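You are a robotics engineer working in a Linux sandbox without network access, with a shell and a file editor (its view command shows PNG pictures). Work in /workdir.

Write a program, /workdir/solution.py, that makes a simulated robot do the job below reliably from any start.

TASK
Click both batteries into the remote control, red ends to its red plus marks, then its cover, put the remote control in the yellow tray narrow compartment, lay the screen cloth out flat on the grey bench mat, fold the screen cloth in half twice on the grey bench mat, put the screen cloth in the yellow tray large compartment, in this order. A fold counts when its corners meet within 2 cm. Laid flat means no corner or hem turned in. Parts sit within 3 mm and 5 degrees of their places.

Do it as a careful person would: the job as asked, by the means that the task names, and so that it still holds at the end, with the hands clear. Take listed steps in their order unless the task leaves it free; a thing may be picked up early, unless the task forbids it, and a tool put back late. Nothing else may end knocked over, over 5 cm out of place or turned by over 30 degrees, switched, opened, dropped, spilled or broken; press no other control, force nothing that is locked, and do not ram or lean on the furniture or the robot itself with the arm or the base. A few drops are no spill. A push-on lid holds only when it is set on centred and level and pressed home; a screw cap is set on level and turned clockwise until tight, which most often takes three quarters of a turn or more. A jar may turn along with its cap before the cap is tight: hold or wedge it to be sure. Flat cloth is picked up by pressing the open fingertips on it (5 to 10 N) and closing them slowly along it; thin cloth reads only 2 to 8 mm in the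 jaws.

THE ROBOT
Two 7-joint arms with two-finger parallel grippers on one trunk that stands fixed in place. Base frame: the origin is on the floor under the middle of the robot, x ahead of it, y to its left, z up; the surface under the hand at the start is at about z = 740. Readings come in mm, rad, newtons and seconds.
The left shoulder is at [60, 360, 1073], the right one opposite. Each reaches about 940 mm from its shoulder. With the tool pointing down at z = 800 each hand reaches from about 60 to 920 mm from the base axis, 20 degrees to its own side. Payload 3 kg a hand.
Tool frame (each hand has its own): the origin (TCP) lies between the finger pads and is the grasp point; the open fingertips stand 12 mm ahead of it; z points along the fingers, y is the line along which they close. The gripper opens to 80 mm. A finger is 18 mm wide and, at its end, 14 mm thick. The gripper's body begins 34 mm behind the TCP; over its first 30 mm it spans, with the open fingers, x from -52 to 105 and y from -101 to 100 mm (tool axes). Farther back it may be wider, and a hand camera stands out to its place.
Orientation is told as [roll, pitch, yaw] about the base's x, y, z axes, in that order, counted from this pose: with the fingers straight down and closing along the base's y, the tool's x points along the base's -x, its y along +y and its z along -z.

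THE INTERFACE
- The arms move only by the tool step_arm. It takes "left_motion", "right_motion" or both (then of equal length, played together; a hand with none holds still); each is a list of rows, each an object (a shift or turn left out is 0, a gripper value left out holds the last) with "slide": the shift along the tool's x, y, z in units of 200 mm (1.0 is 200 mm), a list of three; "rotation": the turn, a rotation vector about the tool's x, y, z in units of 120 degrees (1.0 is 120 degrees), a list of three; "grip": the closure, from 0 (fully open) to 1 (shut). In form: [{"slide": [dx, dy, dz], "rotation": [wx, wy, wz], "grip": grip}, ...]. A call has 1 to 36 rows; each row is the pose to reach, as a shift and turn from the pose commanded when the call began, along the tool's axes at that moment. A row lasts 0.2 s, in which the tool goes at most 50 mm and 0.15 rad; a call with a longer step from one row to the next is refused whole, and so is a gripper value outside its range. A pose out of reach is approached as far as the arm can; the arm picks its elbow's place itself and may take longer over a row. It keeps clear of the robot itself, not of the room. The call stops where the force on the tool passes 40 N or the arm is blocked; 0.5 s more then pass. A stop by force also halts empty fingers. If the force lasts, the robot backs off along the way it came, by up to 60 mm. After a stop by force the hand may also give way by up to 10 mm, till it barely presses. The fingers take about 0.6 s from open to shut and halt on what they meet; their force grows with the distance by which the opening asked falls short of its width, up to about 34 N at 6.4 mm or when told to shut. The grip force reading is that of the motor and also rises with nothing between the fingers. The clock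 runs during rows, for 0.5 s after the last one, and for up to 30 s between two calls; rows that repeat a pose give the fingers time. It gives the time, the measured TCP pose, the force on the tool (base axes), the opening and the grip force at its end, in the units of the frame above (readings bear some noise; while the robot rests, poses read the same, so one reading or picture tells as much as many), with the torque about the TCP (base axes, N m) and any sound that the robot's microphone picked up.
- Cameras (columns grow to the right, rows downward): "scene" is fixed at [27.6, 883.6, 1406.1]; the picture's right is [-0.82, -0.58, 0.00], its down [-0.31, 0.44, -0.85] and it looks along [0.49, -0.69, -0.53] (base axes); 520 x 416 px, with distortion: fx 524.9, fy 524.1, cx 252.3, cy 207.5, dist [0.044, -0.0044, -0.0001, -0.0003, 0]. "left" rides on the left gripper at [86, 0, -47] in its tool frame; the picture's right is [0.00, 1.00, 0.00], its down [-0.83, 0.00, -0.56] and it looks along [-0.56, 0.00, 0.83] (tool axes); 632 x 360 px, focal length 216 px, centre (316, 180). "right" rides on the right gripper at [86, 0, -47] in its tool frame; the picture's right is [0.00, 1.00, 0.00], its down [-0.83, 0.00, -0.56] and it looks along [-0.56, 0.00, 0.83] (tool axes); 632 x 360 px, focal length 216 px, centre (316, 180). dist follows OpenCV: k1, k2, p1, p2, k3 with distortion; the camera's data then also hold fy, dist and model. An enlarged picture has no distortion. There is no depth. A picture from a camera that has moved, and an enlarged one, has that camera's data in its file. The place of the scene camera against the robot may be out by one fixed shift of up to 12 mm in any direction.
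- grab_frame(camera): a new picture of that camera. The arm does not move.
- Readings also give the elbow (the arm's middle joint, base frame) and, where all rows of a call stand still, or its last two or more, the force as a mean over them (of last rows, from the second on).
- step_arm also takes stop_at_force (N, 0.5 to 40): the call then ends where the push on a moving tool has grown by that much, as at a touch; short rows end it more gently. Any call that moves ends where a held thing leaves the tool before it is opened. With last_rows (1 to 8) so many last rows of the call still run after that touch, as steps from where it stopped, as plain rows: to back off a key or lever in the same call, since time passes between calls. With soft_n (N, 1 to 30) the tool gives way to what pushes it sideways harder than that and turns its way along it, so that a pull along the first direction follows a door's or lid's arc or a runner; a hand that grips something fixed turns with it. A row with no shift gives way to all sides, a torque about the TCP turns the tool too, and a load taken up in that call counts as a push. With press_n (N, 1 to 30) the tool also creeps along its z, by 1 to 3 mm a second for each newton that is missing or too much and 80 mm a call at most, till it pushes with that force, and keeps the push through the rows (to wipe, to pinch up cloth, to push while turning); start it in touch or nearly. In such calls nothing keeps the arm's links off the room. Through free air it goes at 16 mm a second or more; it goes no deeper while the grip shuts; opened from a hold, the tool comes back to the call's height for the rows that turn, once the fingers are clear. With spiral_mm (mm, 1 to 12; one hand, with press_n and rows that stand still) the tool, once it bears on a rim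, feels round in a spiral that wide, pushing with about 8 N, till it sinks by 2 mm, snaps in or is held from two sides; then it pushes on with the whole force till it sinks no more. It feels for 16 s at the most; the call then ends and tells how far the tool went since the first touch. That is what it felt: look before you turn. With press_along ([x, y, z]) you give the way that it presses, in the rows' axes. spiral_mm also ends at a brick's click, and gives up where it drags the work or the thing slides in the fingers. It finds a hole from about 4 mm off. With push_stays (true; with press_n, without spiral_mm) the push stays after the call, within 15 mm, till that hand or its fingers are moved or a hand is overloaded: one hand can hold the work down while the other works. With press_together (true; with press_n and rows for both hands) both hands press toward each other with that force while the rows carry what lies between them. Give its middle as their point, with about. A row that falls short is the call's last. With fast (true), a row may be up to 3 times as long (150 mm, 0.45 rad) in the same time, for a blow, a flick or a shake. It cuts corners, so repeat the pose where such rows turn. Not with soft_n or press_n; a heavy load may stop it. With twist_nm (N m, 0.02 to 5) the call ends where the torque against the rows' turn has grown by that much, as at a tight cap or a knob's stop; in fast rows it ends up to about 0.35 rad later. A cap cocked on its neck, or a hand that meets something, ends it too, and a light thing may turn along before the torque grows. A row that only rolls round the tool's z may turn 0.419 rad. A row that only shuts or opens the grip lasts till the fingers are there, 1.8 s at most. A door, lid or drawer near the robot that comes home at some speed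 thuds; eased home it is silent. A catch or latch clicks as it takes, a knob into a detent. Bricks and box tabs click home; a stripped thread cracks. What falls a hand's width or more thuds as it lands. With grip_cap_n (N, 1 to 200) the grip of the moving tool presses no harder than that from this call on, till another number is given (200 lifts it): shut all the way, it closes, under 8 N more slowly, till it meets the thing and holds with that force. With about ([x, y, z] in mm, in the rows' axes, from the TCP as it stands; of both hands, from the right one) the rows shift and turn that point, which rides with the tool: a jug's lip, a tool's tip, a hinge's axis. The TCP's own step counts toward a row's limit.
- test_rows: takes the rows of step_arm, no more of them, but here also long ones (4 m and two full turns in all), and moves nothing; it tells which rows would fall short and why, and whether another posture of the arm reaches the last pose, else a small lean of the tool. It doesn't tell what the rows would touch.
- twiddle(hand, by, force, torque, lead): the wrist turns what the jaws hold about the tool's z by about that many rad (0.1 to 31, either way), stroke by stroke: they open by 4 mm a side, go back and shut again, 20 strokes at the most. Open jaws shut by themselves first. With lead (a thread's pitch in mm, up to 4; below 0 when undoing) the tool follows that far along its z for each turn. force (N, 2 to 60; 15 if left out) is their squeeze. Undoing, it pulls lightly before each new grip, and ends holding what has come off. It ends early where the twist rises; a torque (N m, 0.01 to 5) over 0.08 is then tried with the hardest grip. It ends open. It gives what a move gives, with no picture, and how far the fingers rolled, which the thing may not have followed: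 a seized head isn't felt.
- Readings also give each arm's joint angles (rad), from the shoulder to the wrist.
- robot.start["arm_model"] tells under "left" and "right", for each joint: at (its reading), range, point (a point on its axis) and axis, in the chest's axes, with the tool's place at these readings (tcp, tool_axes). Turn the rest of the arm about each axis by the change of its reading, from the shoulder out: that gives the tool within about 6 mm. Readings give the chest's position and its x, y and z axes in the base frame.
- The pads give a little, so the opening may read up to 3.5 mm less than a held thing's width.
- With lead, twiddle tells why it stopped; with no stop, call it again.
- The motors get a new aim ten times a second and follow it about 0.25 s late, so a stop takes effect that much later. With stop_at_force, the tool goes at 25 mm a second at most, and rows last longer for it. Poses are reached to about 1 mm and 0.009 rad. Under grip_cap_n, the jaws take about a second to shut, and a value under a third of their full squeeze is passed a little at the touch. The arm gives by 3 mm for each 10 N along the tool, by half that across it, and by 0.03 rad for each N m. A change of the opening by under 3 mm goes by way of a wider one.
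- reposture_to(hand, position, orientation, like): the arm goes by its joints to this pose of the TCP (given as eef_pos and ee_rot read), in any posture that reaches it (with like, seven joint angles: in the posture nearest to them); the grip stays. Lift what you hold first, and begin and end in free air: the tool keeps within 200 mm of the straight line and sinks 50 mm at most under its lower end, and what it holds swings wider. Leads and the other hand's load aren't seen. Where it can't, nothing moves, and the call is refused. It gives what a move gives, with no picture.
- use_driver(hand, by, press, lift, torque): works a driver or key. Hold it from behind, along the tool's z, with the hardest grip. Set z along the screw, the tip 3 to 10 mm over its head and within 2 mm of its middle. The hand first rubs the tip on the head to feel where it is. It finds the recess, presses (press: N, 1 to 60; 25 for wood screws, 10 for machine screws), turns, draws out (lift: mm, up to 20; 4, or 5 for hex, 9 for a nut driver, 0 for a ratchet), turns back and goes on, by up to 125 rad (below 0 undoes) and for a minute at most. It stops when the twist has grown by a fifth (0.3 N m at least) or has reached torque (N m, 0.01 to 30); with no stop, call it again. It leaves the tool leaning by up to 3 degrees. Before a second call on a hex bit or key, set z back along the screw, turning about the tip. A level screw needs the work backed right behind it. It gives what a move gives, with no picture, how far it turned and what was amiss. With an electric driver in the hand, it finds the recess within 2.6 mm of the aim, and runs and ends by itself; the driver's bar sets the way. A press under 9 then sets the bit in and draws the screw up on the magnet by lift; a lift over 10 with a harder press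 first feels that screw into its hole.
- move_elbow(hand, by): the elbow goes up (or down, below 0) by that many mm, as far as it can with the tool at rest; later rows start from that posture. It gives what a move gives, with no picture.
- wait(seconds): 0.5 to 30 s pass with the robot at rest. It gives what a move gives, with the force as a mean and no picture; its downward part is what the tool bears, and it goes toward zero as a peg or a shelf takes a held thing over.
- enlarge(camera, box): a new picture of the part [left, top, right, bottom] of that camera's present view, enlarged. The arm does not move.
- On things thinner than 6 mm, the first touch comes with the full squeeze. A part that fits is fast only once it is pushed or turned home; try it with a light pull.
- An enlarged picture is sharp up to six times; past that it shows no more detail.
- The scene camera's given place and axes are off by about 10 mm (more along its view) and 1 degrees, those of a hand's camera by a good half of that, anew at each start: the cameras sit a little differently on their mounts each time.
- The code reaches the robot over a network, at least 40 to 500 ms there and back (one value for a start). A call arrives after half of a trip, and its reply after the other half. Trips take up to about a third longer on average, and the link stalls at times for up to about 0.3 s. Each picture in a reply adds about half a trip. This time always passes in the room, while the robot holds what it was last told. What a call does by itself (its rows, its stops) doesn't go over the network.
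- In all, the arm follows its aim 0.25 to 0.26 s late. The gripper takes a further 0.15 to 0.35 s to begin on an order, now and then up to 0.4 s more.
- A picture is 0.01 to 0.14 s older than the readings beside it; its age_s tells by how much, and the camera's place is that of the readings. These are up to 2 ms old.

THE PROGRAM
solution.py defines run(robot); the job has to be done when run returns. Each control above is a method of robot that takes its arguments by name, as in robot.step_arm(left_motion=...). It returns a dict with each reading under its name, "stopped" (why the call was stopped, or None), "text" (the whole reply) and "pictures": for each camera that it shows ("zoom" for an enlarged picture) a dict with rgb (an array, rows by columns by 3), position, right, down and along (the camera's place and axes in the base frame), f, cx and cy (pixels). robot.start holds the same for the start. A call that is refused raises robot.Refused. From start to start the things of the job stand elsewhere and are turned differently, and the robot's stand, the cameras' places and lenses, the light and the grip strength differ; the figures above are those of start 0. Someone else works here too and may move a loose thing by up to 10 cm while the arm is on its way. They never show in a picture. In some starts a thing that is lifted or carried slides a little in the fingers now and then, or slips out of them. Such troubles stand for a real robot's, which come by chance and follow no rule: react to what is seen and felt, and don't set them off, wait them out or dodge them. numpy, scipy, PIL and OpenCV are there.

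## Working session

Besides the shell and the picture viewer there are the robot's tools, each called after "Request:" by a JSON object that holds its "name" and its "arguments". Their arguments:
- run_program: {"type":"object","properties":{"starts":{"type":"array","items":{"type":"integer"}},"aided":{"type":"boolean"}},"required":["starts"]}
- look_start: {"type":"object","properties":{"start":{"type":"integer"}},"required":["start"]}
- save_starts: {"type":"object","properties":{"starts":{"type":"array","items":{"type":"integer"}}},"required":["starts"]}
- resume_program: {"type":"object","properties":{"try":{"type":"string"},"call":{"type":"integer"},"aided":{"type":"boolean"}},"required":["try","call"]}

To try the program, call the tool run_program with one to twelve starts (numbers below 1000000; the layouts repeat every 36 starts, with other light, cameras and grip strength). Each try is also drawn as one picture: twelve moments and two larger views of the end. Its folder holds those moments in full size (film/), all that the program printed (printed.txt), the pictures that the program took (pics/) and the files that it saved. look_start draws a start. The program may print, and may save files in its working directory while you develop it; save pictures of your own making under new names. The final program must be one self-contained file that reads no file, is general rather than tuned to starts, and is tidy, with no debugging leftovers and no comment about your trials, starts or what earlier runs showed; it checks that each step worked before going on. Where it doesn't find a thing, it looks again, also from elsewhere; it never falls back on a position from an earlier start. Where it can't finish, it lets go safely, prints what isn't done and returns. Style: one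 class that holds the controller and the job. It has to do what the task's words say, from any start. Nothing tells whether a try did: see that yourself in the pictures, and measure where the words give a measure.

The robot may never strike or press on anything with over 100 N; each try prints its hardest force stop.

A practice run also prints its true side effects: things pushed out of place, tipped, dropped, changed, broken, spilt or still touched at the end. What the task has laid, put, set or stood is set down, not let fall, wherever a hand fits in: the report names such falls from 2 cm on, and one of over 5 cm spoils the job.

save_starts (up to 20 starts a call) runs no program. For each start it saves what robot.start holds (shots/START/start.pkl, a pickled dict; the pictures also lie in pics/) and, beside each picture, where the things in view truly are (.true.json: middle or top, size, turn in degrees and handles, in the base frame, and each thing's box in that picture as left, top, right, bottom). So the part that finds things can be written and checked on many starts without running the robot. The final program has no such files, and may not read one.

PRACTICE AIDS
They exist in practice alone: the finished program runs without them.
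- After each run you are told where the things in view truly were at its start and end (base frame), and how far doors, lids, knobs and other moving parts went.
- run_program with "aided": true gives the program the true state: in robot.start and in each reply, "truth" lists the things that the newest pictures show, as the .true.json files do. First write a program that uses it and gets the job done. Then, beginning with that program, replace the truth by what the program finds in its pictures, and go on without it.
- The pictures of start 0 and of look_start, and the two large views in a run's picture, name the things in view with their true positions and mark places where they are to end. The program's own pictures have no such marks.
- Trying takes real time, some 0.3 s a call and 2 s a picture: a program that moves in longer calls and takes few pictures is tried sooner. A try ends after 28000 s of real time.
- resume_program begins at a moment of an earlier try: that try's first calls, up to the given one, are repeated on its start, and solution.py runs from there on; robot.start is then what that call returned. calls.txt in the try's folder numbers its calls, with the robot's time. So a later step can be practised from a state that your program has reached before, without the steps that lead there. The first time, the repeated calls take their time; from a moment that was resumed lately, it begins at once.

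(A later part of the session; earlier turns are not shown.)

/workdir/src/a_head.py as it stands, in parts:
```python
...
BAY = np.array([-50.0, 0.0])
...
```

Request:
{"name": "run_program", "arguments": {"starts": [6,1,2,3,4,35], "aided": true}}

```text
start 6: the program ran to its end; ended at 217 s after 107 calls; force stops 0; side effects: none; picture: runs/033_start6/film.png
truly, at the start (base frame, mm): remote control middle [396.0, -265.0, 761.0], turned 91.0 degrees; battery middle [460.0, -205.0, 755.0], turned 91.0 degrees; battery middle [496.0, -204.0, 755.0], turned -89.0 degrees; battery cover middle [478.0, -315.0, 757.0], turned 85.0 degrees; yellow tray narrow compartment top [565.0, 399.0, 744.0], turned -105.0 degrees; screen cloth middle [483.0, 176.0, 753.0], its own corners [[363.0, 74.0, 741.0], [574.0, 70.0, 741.0], [595.0, 266.0, 743.0], [377.0, 276.0, 742.0]], 43% lying open; grey bench mat top [480.0, 160.0, 740.0], turned 0.0 degrees; yellow tray large compartment top [417.0, 439.0, 744.0], turned -105.0 degrees; remote board middle [438.0, -265.0, 745.0], turned 1.0 degrees; yellow tray middle [460.0, 428.0, 752.0], turned -105.0 degrees; red loom middle [570.0, -386.0, 743.0]; yellow loom middle [670.0, -386.0, 743.0]; red plug middle [547.0, -468.0, 745.0], turned -85.0 degrees; red plug middle [593.0, -468.0, 745.0], turned -95.0 degrees; yellow plug middle [647.0, -468.0, 745.0], turned -76.0 degrees; yellow plug middle [693.0, -468.0, 745.0], turned -109.0 degrees
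truly, at the end (base frame, mm): remote control middle [398.0, -265.0, 761.0], turned 91.0 degrees; battery middle [407.0, -315.0, 764.0], turned 91.0 degrees; battery cover middle [404.0, -314.0, 780.0], turned 92.0 degrees; yellow tray narrow compartment top [565.0, 399.0, 744.0], turned -105.0 degrees; screen cloth middle [483.0, 176.0, 753.0], its own corners [[363.0, 74.0, 741.0], [574.0, 70.0, 741.0], [595.0, 266.0, 743.0], [377.0, 276.0, 742.0]], 43% lying open; grey bench mat top [480.0, 160.0, 740.0], turned 0.0 degrees; yellow tray large compartment top [417.0, 439.0, 744.0], turned -105.0 degrees; remote board middle [438.0, -265.0, 745.0], turned 1.0 degrees; red loom middle [570.0, -386.0, 743.0]; yellow tray middle [460.0, 428.0, 752.0], turned -105.0 degrees; red plug middle [547.0, -468.0, 745.0], turned -85.0 degrees; yellow loom middle [670.0, -386.0, 743.0]; pilot bulb middle [550.0, 660.0, 765.0], turned -90.0 degrees; control knob middle [595.0, 660.0, 756.0], turned -40.0 degrees; fuse cap middle [647.0, 670.0, 761.0], turned -90.0 degrees; control knob middle [597.0, 705.0, 756.0], turned -125.0 degrees
/workdir/runs/033_start6 [0. 0.]
remote [ 396.  -265.8] 90.7 775.7787482873101
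  hover err [-0.3 -1.2 -1.1]
  lay [0.4 0.1 0.4] [-0.1, -0.1, -1.1] 12.7
  seen [(array([-50.6,   8.9]), np.float64(-0.2), array([51.7, 14.3]))]
  press -1.1 [-0.7, 0.1, 3.8] ['heard: snap', "stopped in row 9 (right hand): the force on the tool changed by as much as was asked; the commanded pose now lies on the row's line, as far along as the tool go"]
  seen [(array([-50.5,   9. ]), np.float64(0.2), array([51.1, 14.3]))]
  hover err [-1.7  0.1 -1.6]
  lay [-1.7 -0.4  6.6] [-0.1, -0.4, -0.1] 12.5
  seen [(array([-51.3,  -8.6]), np.float64(0.4), array([52.7, 14.5])), (array([-49.6,   9. ]), np.float64(0.3), array([49.7, 13.7]))]
  press -1.2 [-0.6, -0.2, 3.6] ['heard: snap', "stopped in row 9 (right hand): the force on the tool changed by as much as was asked; the commanded pose now lies on the row's line, as far along as the tool go"]
  seen [(array([-50.6,  -8.4]), np.float64(-0.4), array([51.2, 14.5])), (array([-50.6,   8.9]), np.float64(0.1), array([51.2, 14.3]))]
cover [ 478.9 -314.2] 84.6 0.20203929
  held 45.1
  lay [-0.9  0.3 20.8] [-0.3, -0.1, 0.5] ["stopped in row 2 (right hand): the force on the tool changed by as much as was asked; the commanded pose now lies on the row's line, as far along as the tool go"]
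  press 14.6 [-2.9, 0.3, 7.9] ["stopped in row 4 (right hand): the force on the tool changed by as much as was asked; the commanded pose now lies on the row's line, as far along as the tool go"]
real 324

start 1: the program ran to its end; ended at 212 s after 108 calls; force stops 0; side effects: none; picture: runs/033_start1/film.png
truly, at the start (base frame, mm): remote control middle [379.0, -177.0, 761.0], turned 98.0 degrees; battery middle [436.0, -110.0, 755.0], turned 98.0 degrees; battery middle [471.0, -105.0, 755.0], turned -82.0 degrees; battery cover middle [467.0, -216.0, 757.0], turned 92.0 degrees; yellow tray narrow compartment top [601.0, 412.0, 744.0], turned -79.0 degrees; screen cloth middle [427.0, 127.0, 753.0], its own corners [[355.0, -12.0, 741.0], [551.0, 64.0, 741.0], [495.0, 254.0, 744.0], [290.0, 179.0, 742.0]], 43% lying open; grey bench mat top [480.0, 111.0, 740.0], turned 0.0 degrees; yellow tray large compartment top [450.0, 384.0, 744.0], turned -79.0 degrees; red loom middle [570.0, -436.0, 743.0]; yellow loom middle [670.0, -436.0, 743.0]; remote board middle [421.0, -172.0, 745.0], turned 8.0 degrees; red plug middle [547.0, -518.0, 745.0], turned -85.0 degrees; red plug middle [593.0, -518.0, 745.0], turned -95.0 degrees; yellow tray middle [494.0, 392.0, 752.0], turned -79.0 degrees; yellow plug middle [647.0, -518.0, 745.0], turned -76.0 degrees; yellow plug middle [693.0, -518.0, 745.0], turned -109.0 degrees
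truly, at the end (base frame, mm): remote control middle [381.0, -176.0, 761.0], turned 98.0 degrees; battery cover middle [390.0, -225.0, 780.0], turned 98.0 degrees; yellow tray narrow compartment top [601.0, 412.0, 744.0], turned -79.0 degrees; screen cloth middle [427.0, 127.0, 753.0], its own corners [[355.0, -12.0, 741.0], [551.0, 64.0, 741.0], [495.0, 254.0, 744.0], [290.0, 179.0, 742.0]], 43% lying open; grey bench mat top [480.0, 111.0, 740.0], turned 0.0 degrees; yellow tray large compartment top [450.0, 384.0, 744.0], turned -79.0 degrees; remote board middle [421.0, -172.0, 745.0], turned 8.0 degrees; yellow tray middle [494.0, 392.0, 752.0], turned -79.0 degrees; pilot bulb middle [550.0, 610.0, 765.0], turned -90.0 degrees; control knob middle [595.0, 610.0, 756.0], turned -40.0 degrees; red loom middle [570.0, -436.0, 743.0]; control knob middle [597.0, 655.0, 756.0], turned -125.0 degrees; fuse cap middle [647.0, 620.0, 761.0], turned -90.0 degrees; screening can middle [700.0, 607.0, 778.0], turned -90.0 degrees; fittings board middle [625.0, 655.0, 750.0], turned -90.0 degrees; control knob middle [595.0, 700.0, 756.0], turned -70.0 degrees
/workdir/runs/033_start1 [0.8 0. ]
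remote [ 379.7 -177.3] 97.7 775.5970937343375
  hover err [ 0.1  0.2 -0.6]
  lay [-0.3  0.3 -0.4] [-0.7, -0.2, 0.2] 12.9
  seen [(array([-51. ,   9.2]), np.float64(-0.2), array([51.3, 14.1]))]
  press -1.0 [-0.4, -0.5, 5.2] ['heard: snap', "stopped in row 9 (right hand): the force on the tool changed by as much as was asked; the commanded pose now lies on the row's line, as far along as the tool go"]
  seen [(array([-50.7,   9. ]), np.float64(-0.5), array([50.9, 14. ]))]
  hover err [ 0.3 -0.5 -1.3]
  lay [-0.9 -0.3 -0.1] [0.2, 0.9, 1.6] 13.3
  seen [(array([-51.6,  -8.9]), np.float64(-0.6), array([51.9, 14.5])), (array([-49.7,   9.2]), np.float64(-0.0), array([49.7, 13.9]))]
  press -1.1 [-1.1, -0.7, 3.4] ['heard: snap', "stopped in row 9 (right hand): the force on the tool changed by as much as was asked; the commanded pose now lies on the row's line, as far along as the tool go"]
  seen [(array([-50.6,   9.1]), np.float64(-0.1), array([51.3, 14.3])), (array([-50.8,  -8.4]), np.float64(-0.2), array([51. , 14.2]))]
cover [ 467.9 -216.1] 91.6 0.2081584
  held 45.0
  lay [-0.7 -0.5 16.7] [0.2, -0.7, 0.6] ["stopped in row 4 (right hand): the force on the tool changed by as much as was asked; the commanded pose now lies on the row's line, as far along as the tool go"]
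  press 14.6 [-3.3, 0.9, 8.9] ["stopped in row 5 (right hand): the force on the tool changed by as much as was asked; the commanded pose now lies on the row's line, as far along as the tool go"]
real 322

start 2: the program ran to its end; ended at 150 s after 102 calls; force stops 0; side effects: none; picture: runs/033_start2/film.png
truly, at the start (base frame, mm): remote control middle [400.0, -142.0, 761.0], turned 94.0 degrees; battery middle [461.0, -78.0, 755.0], turned 94.0 degrees; battery middle [497.0, -76.0, 755.0], turned -86.0 degrees; battery cover middle [485.0, -187.0, 757.0], turned 88.0 degrees; yellow tray narrow compartment top [612.0, 410.0, 744.0], turned -67.0 degrees; screen cloth middle [517.0, 98.0, 753.0], its own corners [[454.0, -44.0, 755.0], [645.0, 40.0, 741.0], [579.0, 229.0, 743.0], [378.0, 142.0, 742.0]], 43% lying open; grey bench mat top [480.0, 111.0, 740.0], turned 0.0 degrees; yellow tray large compartment top [471.0, 351.0, 744.0], turned -67.0 degrees; remote board middle [442.0, -139.0, 745.0], turned 4.0 degrees; yellow tray middle [512.0, 368.0, 752.0], turned -67.0 degrees; red loom middle [570.0, -436.0, 743.0]; yellow loom middle [670.0, -436.0, 743.0]; red plug middle [547.0, -518.0, 745.0], turned -85.0 degrees; red plug middle [593.0, -518.0, 745.0], turned -95.0 degrees; yellow plug middle [647.0, -518.0, 745.0], turned -76.0 degrees; yellow plug middle [693.0, -518.0, 745.0], turned -109.0 degrees
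truly, at the end (base frame, mm): remote control middle [400.0, -144.0, 761.0], turned 93.0 degrees; battery middle [394.0, -195.0, 764.0], turned 93.0 degrees; battery middle [411.0, -194.0, 764.0], turned 94.0 degrees; battery cover middle [403.0, -194.0, 766.0], turned 93.0 degrees; yellow tray narrow compartment top [612.0, 410.0, 744.0], turned -67.0 degrees; screen cloth middle [517.0, 98.0, 753.0], its own corners [[454.0, -44.0, 755.0], [645.0, 40.0, 741.0], [579.0, 229.0, 743.0], [378.0, 142.0, 742.0]], 43% lying open; grey bench mat top [480.0, 111.0, 740.0], turned 0.0 degrees; yellow tray large compartment top [471.0, 351.0, 744.0], turned -67.0 degrees; remote board middle [442.0, -139.0, 745.0], turned 4.0 degrees; yellow tray middle [512.0, 368.0, 752.0], turned -67.0 degrees; pilot bulb middle [550.0, 610.0, 765.0], turned -90.0 degrees; red loom middle [570.0, -436.0, 743.0]; control knob middle [595.0, 610.0, 756.0], turned -40.0 degrees; control knob middle [597.0, 655.0, 756.0], turned -125.0 degrees; fuse cap middle [647.0, 620.0, 761.0], turned -90.0 degrees; cartridge fuse middle [550.0, 700.0, 764.0], turned -90.0 degrees
/workdir/runs/033_start2 [-0.8  0. ]
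remote [ 399.3 -141.7] 93.6 774.8036854733418
  hover err [-1.7  0.5 -1.1]
  lay [-0.7  0.  -0.3] [-0.4, -0.7, 0.7] 13.1
  seen [(array([-50.9,   8.9]), np.float64(-0.4), array([51.8, 14.3]))]
  press -1.9 [0.2, -2.9, 15.0] ['heard: snap']
  seen [(array([-50.4,   9. ]), np.float64(-0.7), array([50.9, 14.1]))]
  hover err [ 0.2  0.2 -0.7]
  lay [ 0.7  0.3 -0.1] [0.7, -1.0, 0.8] 12.6
  seen [(array([-50.9,  -8.6]), np.float64(-0.5), array([51.8, 14. ])), (array([-49.5,   8.3]), np.float64(-0.2), array([49.5, 13.9]))]
  press -1.8 [-1.2, -1.2, 16.1] ['heard: snap']
  seen [(array([-50.4,   8.9]), np.float64(-0.5), array([51. , 14.1])), (array([-50.6,  -8.3]), np.float64(-0.3), array([50.8, 13.7]))]
cover [ 484.  -186.7] 87.7 0.22165065
  held 45.2
  lay [-0.1 -0.5 -1. ] [0.0, -0.2, 0.6] ['heard: snap', "stopped in row 11 (right hand): the force on the tool changed by as much as was asked; the commanded pose now lies on the row's line, as far along as the tool g"]
  press 0.1 [-1.7, 2.3, 5.9] ["stopped in row 10 (right hand): the force on the tool changed by as much as was asked; the commanded pose now lies on the row's line, as far along as the tool g"]
real 227

start 3: the program ran to its end; ended at 161 s after 102 calls; force stops 0; side effects: none; picture: runs/033_start3/film.png
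truly, at the start (base frame, mm): remote control middle [483.0, -230.0, 761.0], turned -173.0 degrees; battery middle [416.0, -173.0, 755.0], turned -173.0 degrees; battery middle [412.0, -137.0, 755.0], turned 7.0 degrees; battery cover middle [523.0, -142.0, 757.0], turned -179.0 degrees; yellow tray narrow compartment top [622.0, 398.0, 744.0], turned -90.0 degrees; screen cloth middle [527.0, 87.0, 753.0], its own corners [[438.0, -42.0, 741.0], [642.0, 8.0, 741.0], [612.0, 203.0, 744.0], [399.0, 156.0, 742.0]], 43% lying open; grey bench mat top [480.0, 111.0, 740.0], turned 0.0 degrees; yellow tray large compartment top [468.0, 398.0, 744.0], turned -90.0 degrees; remote board middle [478.0, -188.0, 745.0], turned 97.0 degrees; red loom middle [570.0, -436.0, 743.0]; yellow loom middle [670.0, -436.0, 743.0]; yellow tray middle [513.0, 398.0, 752.0], turned -90.0 degrees; red plug middle [547.0, -518.0, 745.0], turned -85.0 degrees; red plug middle [593.0, -518.0, 745.0], turned -95.0 degrees; yellow plug middle [647.0, -518.0, 745.0], turned -76.0 degrees; yellow plug middle [693.0, -518.0, 745.0], turned -109.0 degrees
truly, at the end (base frame, mm): remote control middle [487.0, -229.0, 761.0], turned -173.0 degrees; battery middle [538.0, -232.0, 764.0], turned -173.0 degrees; battery middle [536.0, -214.0, 764.0], turned -173.0 degrees; battery cover middle [537.0, -223.0, 766.0], turned -173.0 degrees; yellow tray narrow compartment top [622.0, 398.0, 744.0], turned -90.0 degrees; screen cloth middle [527.0, 87.0, 753.0], its own corners [[438.0, -42.0, 741.0], [642.0, 8.0, 741.0], [612.0, 203.0, 744.0], [399.0, 156.0, 742.0]], 43% lying open; grey bench mat top [480.0, 111.0, 740.0], turned 0.0 degrees; yellow tray large compartment top [468.0, 398.0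, 744.0], turned -90.0 degrees; remote board middle [478.0, -188.0, 745.0], turned 97.0 degrees; yellow tray middle [513.0, 398.0, 752.0], turned -90.0 degrees; pilot bulb middle [550.0, 610.0, 765.0], turned -90.0 degrees; control knob middle [595.0, 610.0, 756.0], turned -40.0 degrees; yellow loom middle [670.0, -436.0, 743.0]; control knob middle [597.0, 655.0, 756.0], turned -125.0 degrees; fuse cap middle [647.0, 620.0, 761.0], turned -90.0 degrees; cartridge fuse middle [550.0, 700.0, 764.0], turned -90.0 degrees
/workdir/runs/033_start3 [1.6 0. ]
remote [ 483.2 -229.8] -173.1 776.008721860479
  hover err [-0.1  0.1  0.3]
  lay [-0.5  0.4  5.9] [-0.7, -0.1, 0.7] 12.9
  seen [(array([-50.8,   9.4]), np.float64(2.8), array([51., 15.]))]
  press -1.5 [-2.1, -1.7, 12.4] ['heard: snap']
  seen [(array([-51. ,   8.7]), np.float64(0.1), array([51.5, 14.7]))]
  hover err [-0.5  0.  -0.3]
  lay [ 0.2 -0.3 -0.3] [0.6, 0.3, -0.4] 12.7
  seen [(array([-51.2,  -8.7]), np.float64(-0.2), array([52.2, 14.8])), (array([-49.8,   8.2]), np.float64(0.4), array([50.2, 14.4]))]
  press -1.4 [-2.9, -0.1, 11.1] ['heard: snap']
  seen [(array([-50.8,   8.8]), np.float64(0.3), array([51.6, 14.6])), (array([-50.9,  -8.8]), np.float64(-0.5), array([51.5, 14.5]))]
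cover [ 523.  -141.8] 0.8 0.2037396
  held 45.0
  lay [ 0.3  0.3 18.2] [-0.6, -0.2, 0.4] ["stopped in row 4 (right hand): the force on the tool changed by as much as was asked; the commanded pose now lies on the row's line, as far along as the tool go"]
  press -0.4 [-5.8, -1.7, 26.4] ['heard: snap']
real 240

start 4: the program ran to its end; ended at 170 s after 101 calls; force stops 0; side effects: none; picture: runs/033_start4/film.png
truly, at the start (base frame, mm): remote control middle [530.0, -159.0, 761.0], turned -171.0 degrees; battery middle [461.0, -104.0, 755.0], turned -171.0 degrees; battery middle [455.0, -69.0, 755.0], turned 9.0 degrees; battery cover middle [567.0, -70.0, 757.0], turned -177.0 degrees; yellow tray narrow compartment top [600.0, 368.0, 744.0], turned -86.0 degrees; screen cloth middle [520.0, 115.0, 753.0], its own corners [[443.0, -22.0, 741.0], [642.0, 47.0, 741.0], [593.0, 239.0, 744.0], [385.0, 172.0, 742.0]], 43% lying open; grey bench mat top [480.0, 111.0, 740.0], turned 0.0 degrees; yellow tray large compartment top [446.0, 358.0, 744.0], turned -86.0 degrees; remote board middle [524.0, -117.0, 745.0], turned 99.0 degrees; red loom middle [570.0, -436.0, 743.0]; yellow tray middle [491.0, 361.0, 752.0], turned -86.0 degrees; yellow loom middle [670.0, -436.0, 743.0]; red plug middle [547.0, -518.0, 745.0], turned -85.0 degrees; red plug middle [593.0, -518.0, 745.0], turned -95.0 degrees; yellow plug middle [647.0, -518.0, 745.0], turned -76.0 degrees; yellow plug middle [693.0, -518.0, 745.0], turned -109.0 degrees
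truly, at the end (base frame, mm): remote control middle [535.0, -161.0, 761.0], turned -173.0 degrees; battery middle [585.0, -164.0, 764.0], turned -173.0 degrees; battery middle [281.0, 19.0, 747.0], turned 76.0 degrees; battery cover middle [584.0, -155.0, 766.0], turned -173.0 degrees; yellow tray narrow compartment top [600.0, 368.0, 744.0], turned -86.0 degrees; screen cloth middle [520.0, 115.0, 753.0], its own corners [[443.0, -22.0, 741.0], [642.0, 47.0, 741.0], [593.0, 239.0, 744.0], [385.0, 172.0, 742.0]], 43% lying open; grey bench mat top [480.0, 111.0, 740.0], turned 0.0 degrees; yellow tray large compartment top [446.0, 358.0, 744.0], turned -86.0 degrees; remote board middle [524.0, -117.0, 745.0], turned 99.0 degrees; yellow tray middle [491.0, 361.0, 752.0], turned -86.0 degrees; pilot bulb middle [550.0, 610.0, 765.0], turned -90.0 degrees; control knob middle [595.0, 610.0, 756.0], turned -40.0 degrees; red loom middle [570.0, -436.0, 743.0]; control knob middle [597.0, 655.0, 756.0], turned -125.0 degrees; fuse cap middle [647.0, 620.0, 761.0], turned -90.0 degrees; cartridge fuse middle [550.0, 700.0, 764.0], turned -90.0 degrees
/workdir/runs/033_start4 [-1.6  0. ]
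remote [ 530.3 -158.3] -170.9 776.4963335295654
  hover err [ 0.6 -0.1 -0.6]
  lay [ 0.9  0.6 -0.2] [-1.0, 0.2, -1.2] 13.0
  seen [(array([-51.4,   8.7]), np.float64(-0.4), array([52.2, 14.7]))]
  press -1.2 [-3.1, -1.0, 12.8] ['heard: snap']
  seen [(array([-50.9,   8.9]), np.float64(-0.1), array([51.8, 14.8]))]
  hover err [ 0.9 -1.9  0.1]
  lay [ 0.8 -1.2 -1.1] [0.8, 1.3, 2.4] 0.2
  seen [(array([-49.9,   8.1]), np.float64(-0.3), array([50.4, 14.3]))]
  press -3.2 [-1.5, 1.0, 5.6] []
  seen [(array([-51. ,   8.9]), np.float64(-0.1), array([51.5, 14.9]))]
cover [567.  -69.7] 3.2 0.1505649
  held 44.9
  lay [ 0.4 -0.6  0.2] [0.3, -0.4, 0.1] ['heard: snap', "stopped in row 11 (right hand): the force on the tool changed by as much as was asked; the commanded pose now lies on the row's line, as far along as the tool g"]
  press -0.1 [-5.9, -2.1, 21.2] []
real 243

start 35: the program ran to its end; ended at 169 s after 106 calls; force stops 0; side effects: none; picture: runs/033_start35/film.png
truly, at the start (base frame, mm): remote control middle [456.0, -308.0, 761.0], turned -165.0 degrees; battery middle [381.0, -260.0, 755.0], turned -165.0 degrees; battery middle [372.0, -225.0, 755.0], turned 15.0 degrees; battery cover middle [483.0, -216.0, 757.0], turned -171.0 degrees; yellow tray narrow compartment top [591.0, 453.0, 744.0], turned -87.0 degrees; screen cloth middle [539.0, 72.0, 753.0], its own corners [[446.0, -55.0, 741.0], [652.0, -11.0, 741.0], [627.0, 186.0, 744.0], [413.0, 145.0, 742.0]], 43% lying open; grey bench mat top [480.0, 111.0, 740.0], turned 0.0 degrees; yellow tray large compartment top [438.0, 446.0, 744.0], turned -87.0 degrees; remote board middle [445.0, -267.0, 745.0], turned 105.0 degrees; red loom middle [570.0, -436.0, 743.0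]; red plug middle [547.0, -518.0, 745.0], turned -85.0 degrees; yellow loom middle [670.0, -436.0, 743.0]; red plug middle [593.0, -518.0, 745.0], turned -95.0 degrees; yellow plug middle [647.0, -518.0, 745.0], turned -76.0 degrees; yellow plug middle [693.0, -518.0, 745.0], turned -109.0 degrees
truly, at the end (base frame, mm): remote control middle [459.0, -309.0, 761.0], turned -166.0 degrees; battery middle [506.0, -288.0, 764.0], turned -167.0 degrees; battery cover middle [515.0, -303.0, 775.0], turned -165.0 degrees; yellow tray narrow compartment top [591.0, 453.0, 744.0], turned -87.0 degrees; screen cloth middle [539.0, 72.0, 753.0], its own corners [[446.0, -55.0, 741.0], [652.0, -11.0, 741.0], [627.0, 186.0, 744.0], [413.0, 145.0, 742.0]], 43% lying open; grey bench mat top [480.0, 111.0, 740.0], turned 0.0 degrees; yellow tray large compartment top [438.0, 446.0, 744.0], turned -87.0 degrees; remote board middle [445.0, -267.0, 745.0], turned 105.0 degrees; red loom middle [570.0, -436.0, 743.0]; yellow loom middle [670.0, -436.0, 743.0]; yellow tray middle [482.0, 448.0, 752.0], turned -87.0 degrees; pilot bulb middle [550.0, 610.0, 765.0], turned -90.0 degrees; control knob middle [595.0, 610.0, 756.0], turned -40.0 degrees; control knob middle [597.0, 655.0, 756.0], turned -125.0 degrees; fuse cap middle [647.0, 620.0, 761.0], turned -90.0 degrees; cartridge fuse middle [550.0, 700.0, 764.0], turned -90.0 degrees
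/workdir/runs/033_start35 [0.  1.5]
remote [ 456.2 -306.9] -165.4 774.9306937856812
  hover err [-0.2  0.4 -0.9]
  lay [-0.1  0.2  0. ] [-0.4, 0.0, 0.7] 12.7
  seen [(array([-51.2,   9.2]), np.float64(0.4), array([52.8, 14.8]))]
  press -1.5 [-3.2, -2.7, 11.4] ['heard: snap']
  seen [(array([-50.9,   8.8]), np.float64(0.6), array([51.7, 14.6]))]
  hover err [-0.4 -0.4 -1.6]
  lay [-0.8  0.4  6.3] [-0.5, -1.2, 0.0] 12.3
  seen [(array([-52. ,  -8.6]), np.float64(-0.4), array([53.2, 14.9])), (array([-49.5,   9.1]), np.float64(0.3), array([50.5, 14.3]))]
  press -1.6 [-3.1, -1.7, 12.9] ['heard: snap']
  seen [(array([-50.9,  -8.6]), np.float64(-0.4), array([51.5, 14.8])), (array([-50.8,   8.9]), np.float64(0.6), array([51.6, 14.7]))]
cover [ 483.8 -215.4] 8.7 0.2082621
  held 44.9
  lay [ 0.7 -1.2 15.9] [0.0, 0.0, -0.5] ["stopped in row 4 (right hand): the force on the tool changed by as much as was asked; the commanded pose now lies on the row's line, as far along as the tool go"]
  press 10.9 [-0.3, -0.5, 4.7] ["stopped in row 7 (right hand): the force on the tool changed by as much as was asked; the commanded pose now lies on the row's line, as far along as the tool go"]
real 257
```

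```bash
cd /workdir
ls runs/033_start4/pics | grep png | tr '\n' ' '; python3 - <<'E'
import cv2,glob,numpy as np
ims=[]
for s,idx in ((4,[9,11,15,16,17]),(6,[9,11,15,17]),(6,[-5,-3,-2]),(35,[-5,-3,-2])):
    f=sorted(glob.glob(f'/workdir/runs/033_start{s}/pics/*zoom.png'))
    for i in idx:
        i=i-1 if i>0 else i
        im=cv2.imread(f[i]); cv2.putText(im,f'{s} {f[i][-12:-9]}',(5,25),0,.9,(0,255,255),2); ims.append(cv2.resize(im,None,fx=.62,fy=.62,interpolation=cv2.INTER_AREA))
while len(ims)%5: ims.append(ims[0]*0)
cv2.imwrite('/workdir/v/a.png',np.vstack([np.hstack(ims[i:i+5]) for i in range(0,len(ims),5)]))
E
```

```text
000_left.png 000_right.png 000_scene.png 003_zoom.png 006_zoom.png 008_zoom.png 011_zoom.png 013_zoom.png 016_zoom.png 018_zoom.png 021_zoom.png 027_zoom.png 032_zoom.png 036_zoom.png 045_zoom.png 056_zoom.png 058_zoom.png 064_zoom.png 068_zoom.png 072_zoom.png 081_zoom.png 091_zoom.png 094_zoom.png 100_zoom.png 105_zoom.png 108_zoom.png 117_zoom.png 126_zoom.png 
```

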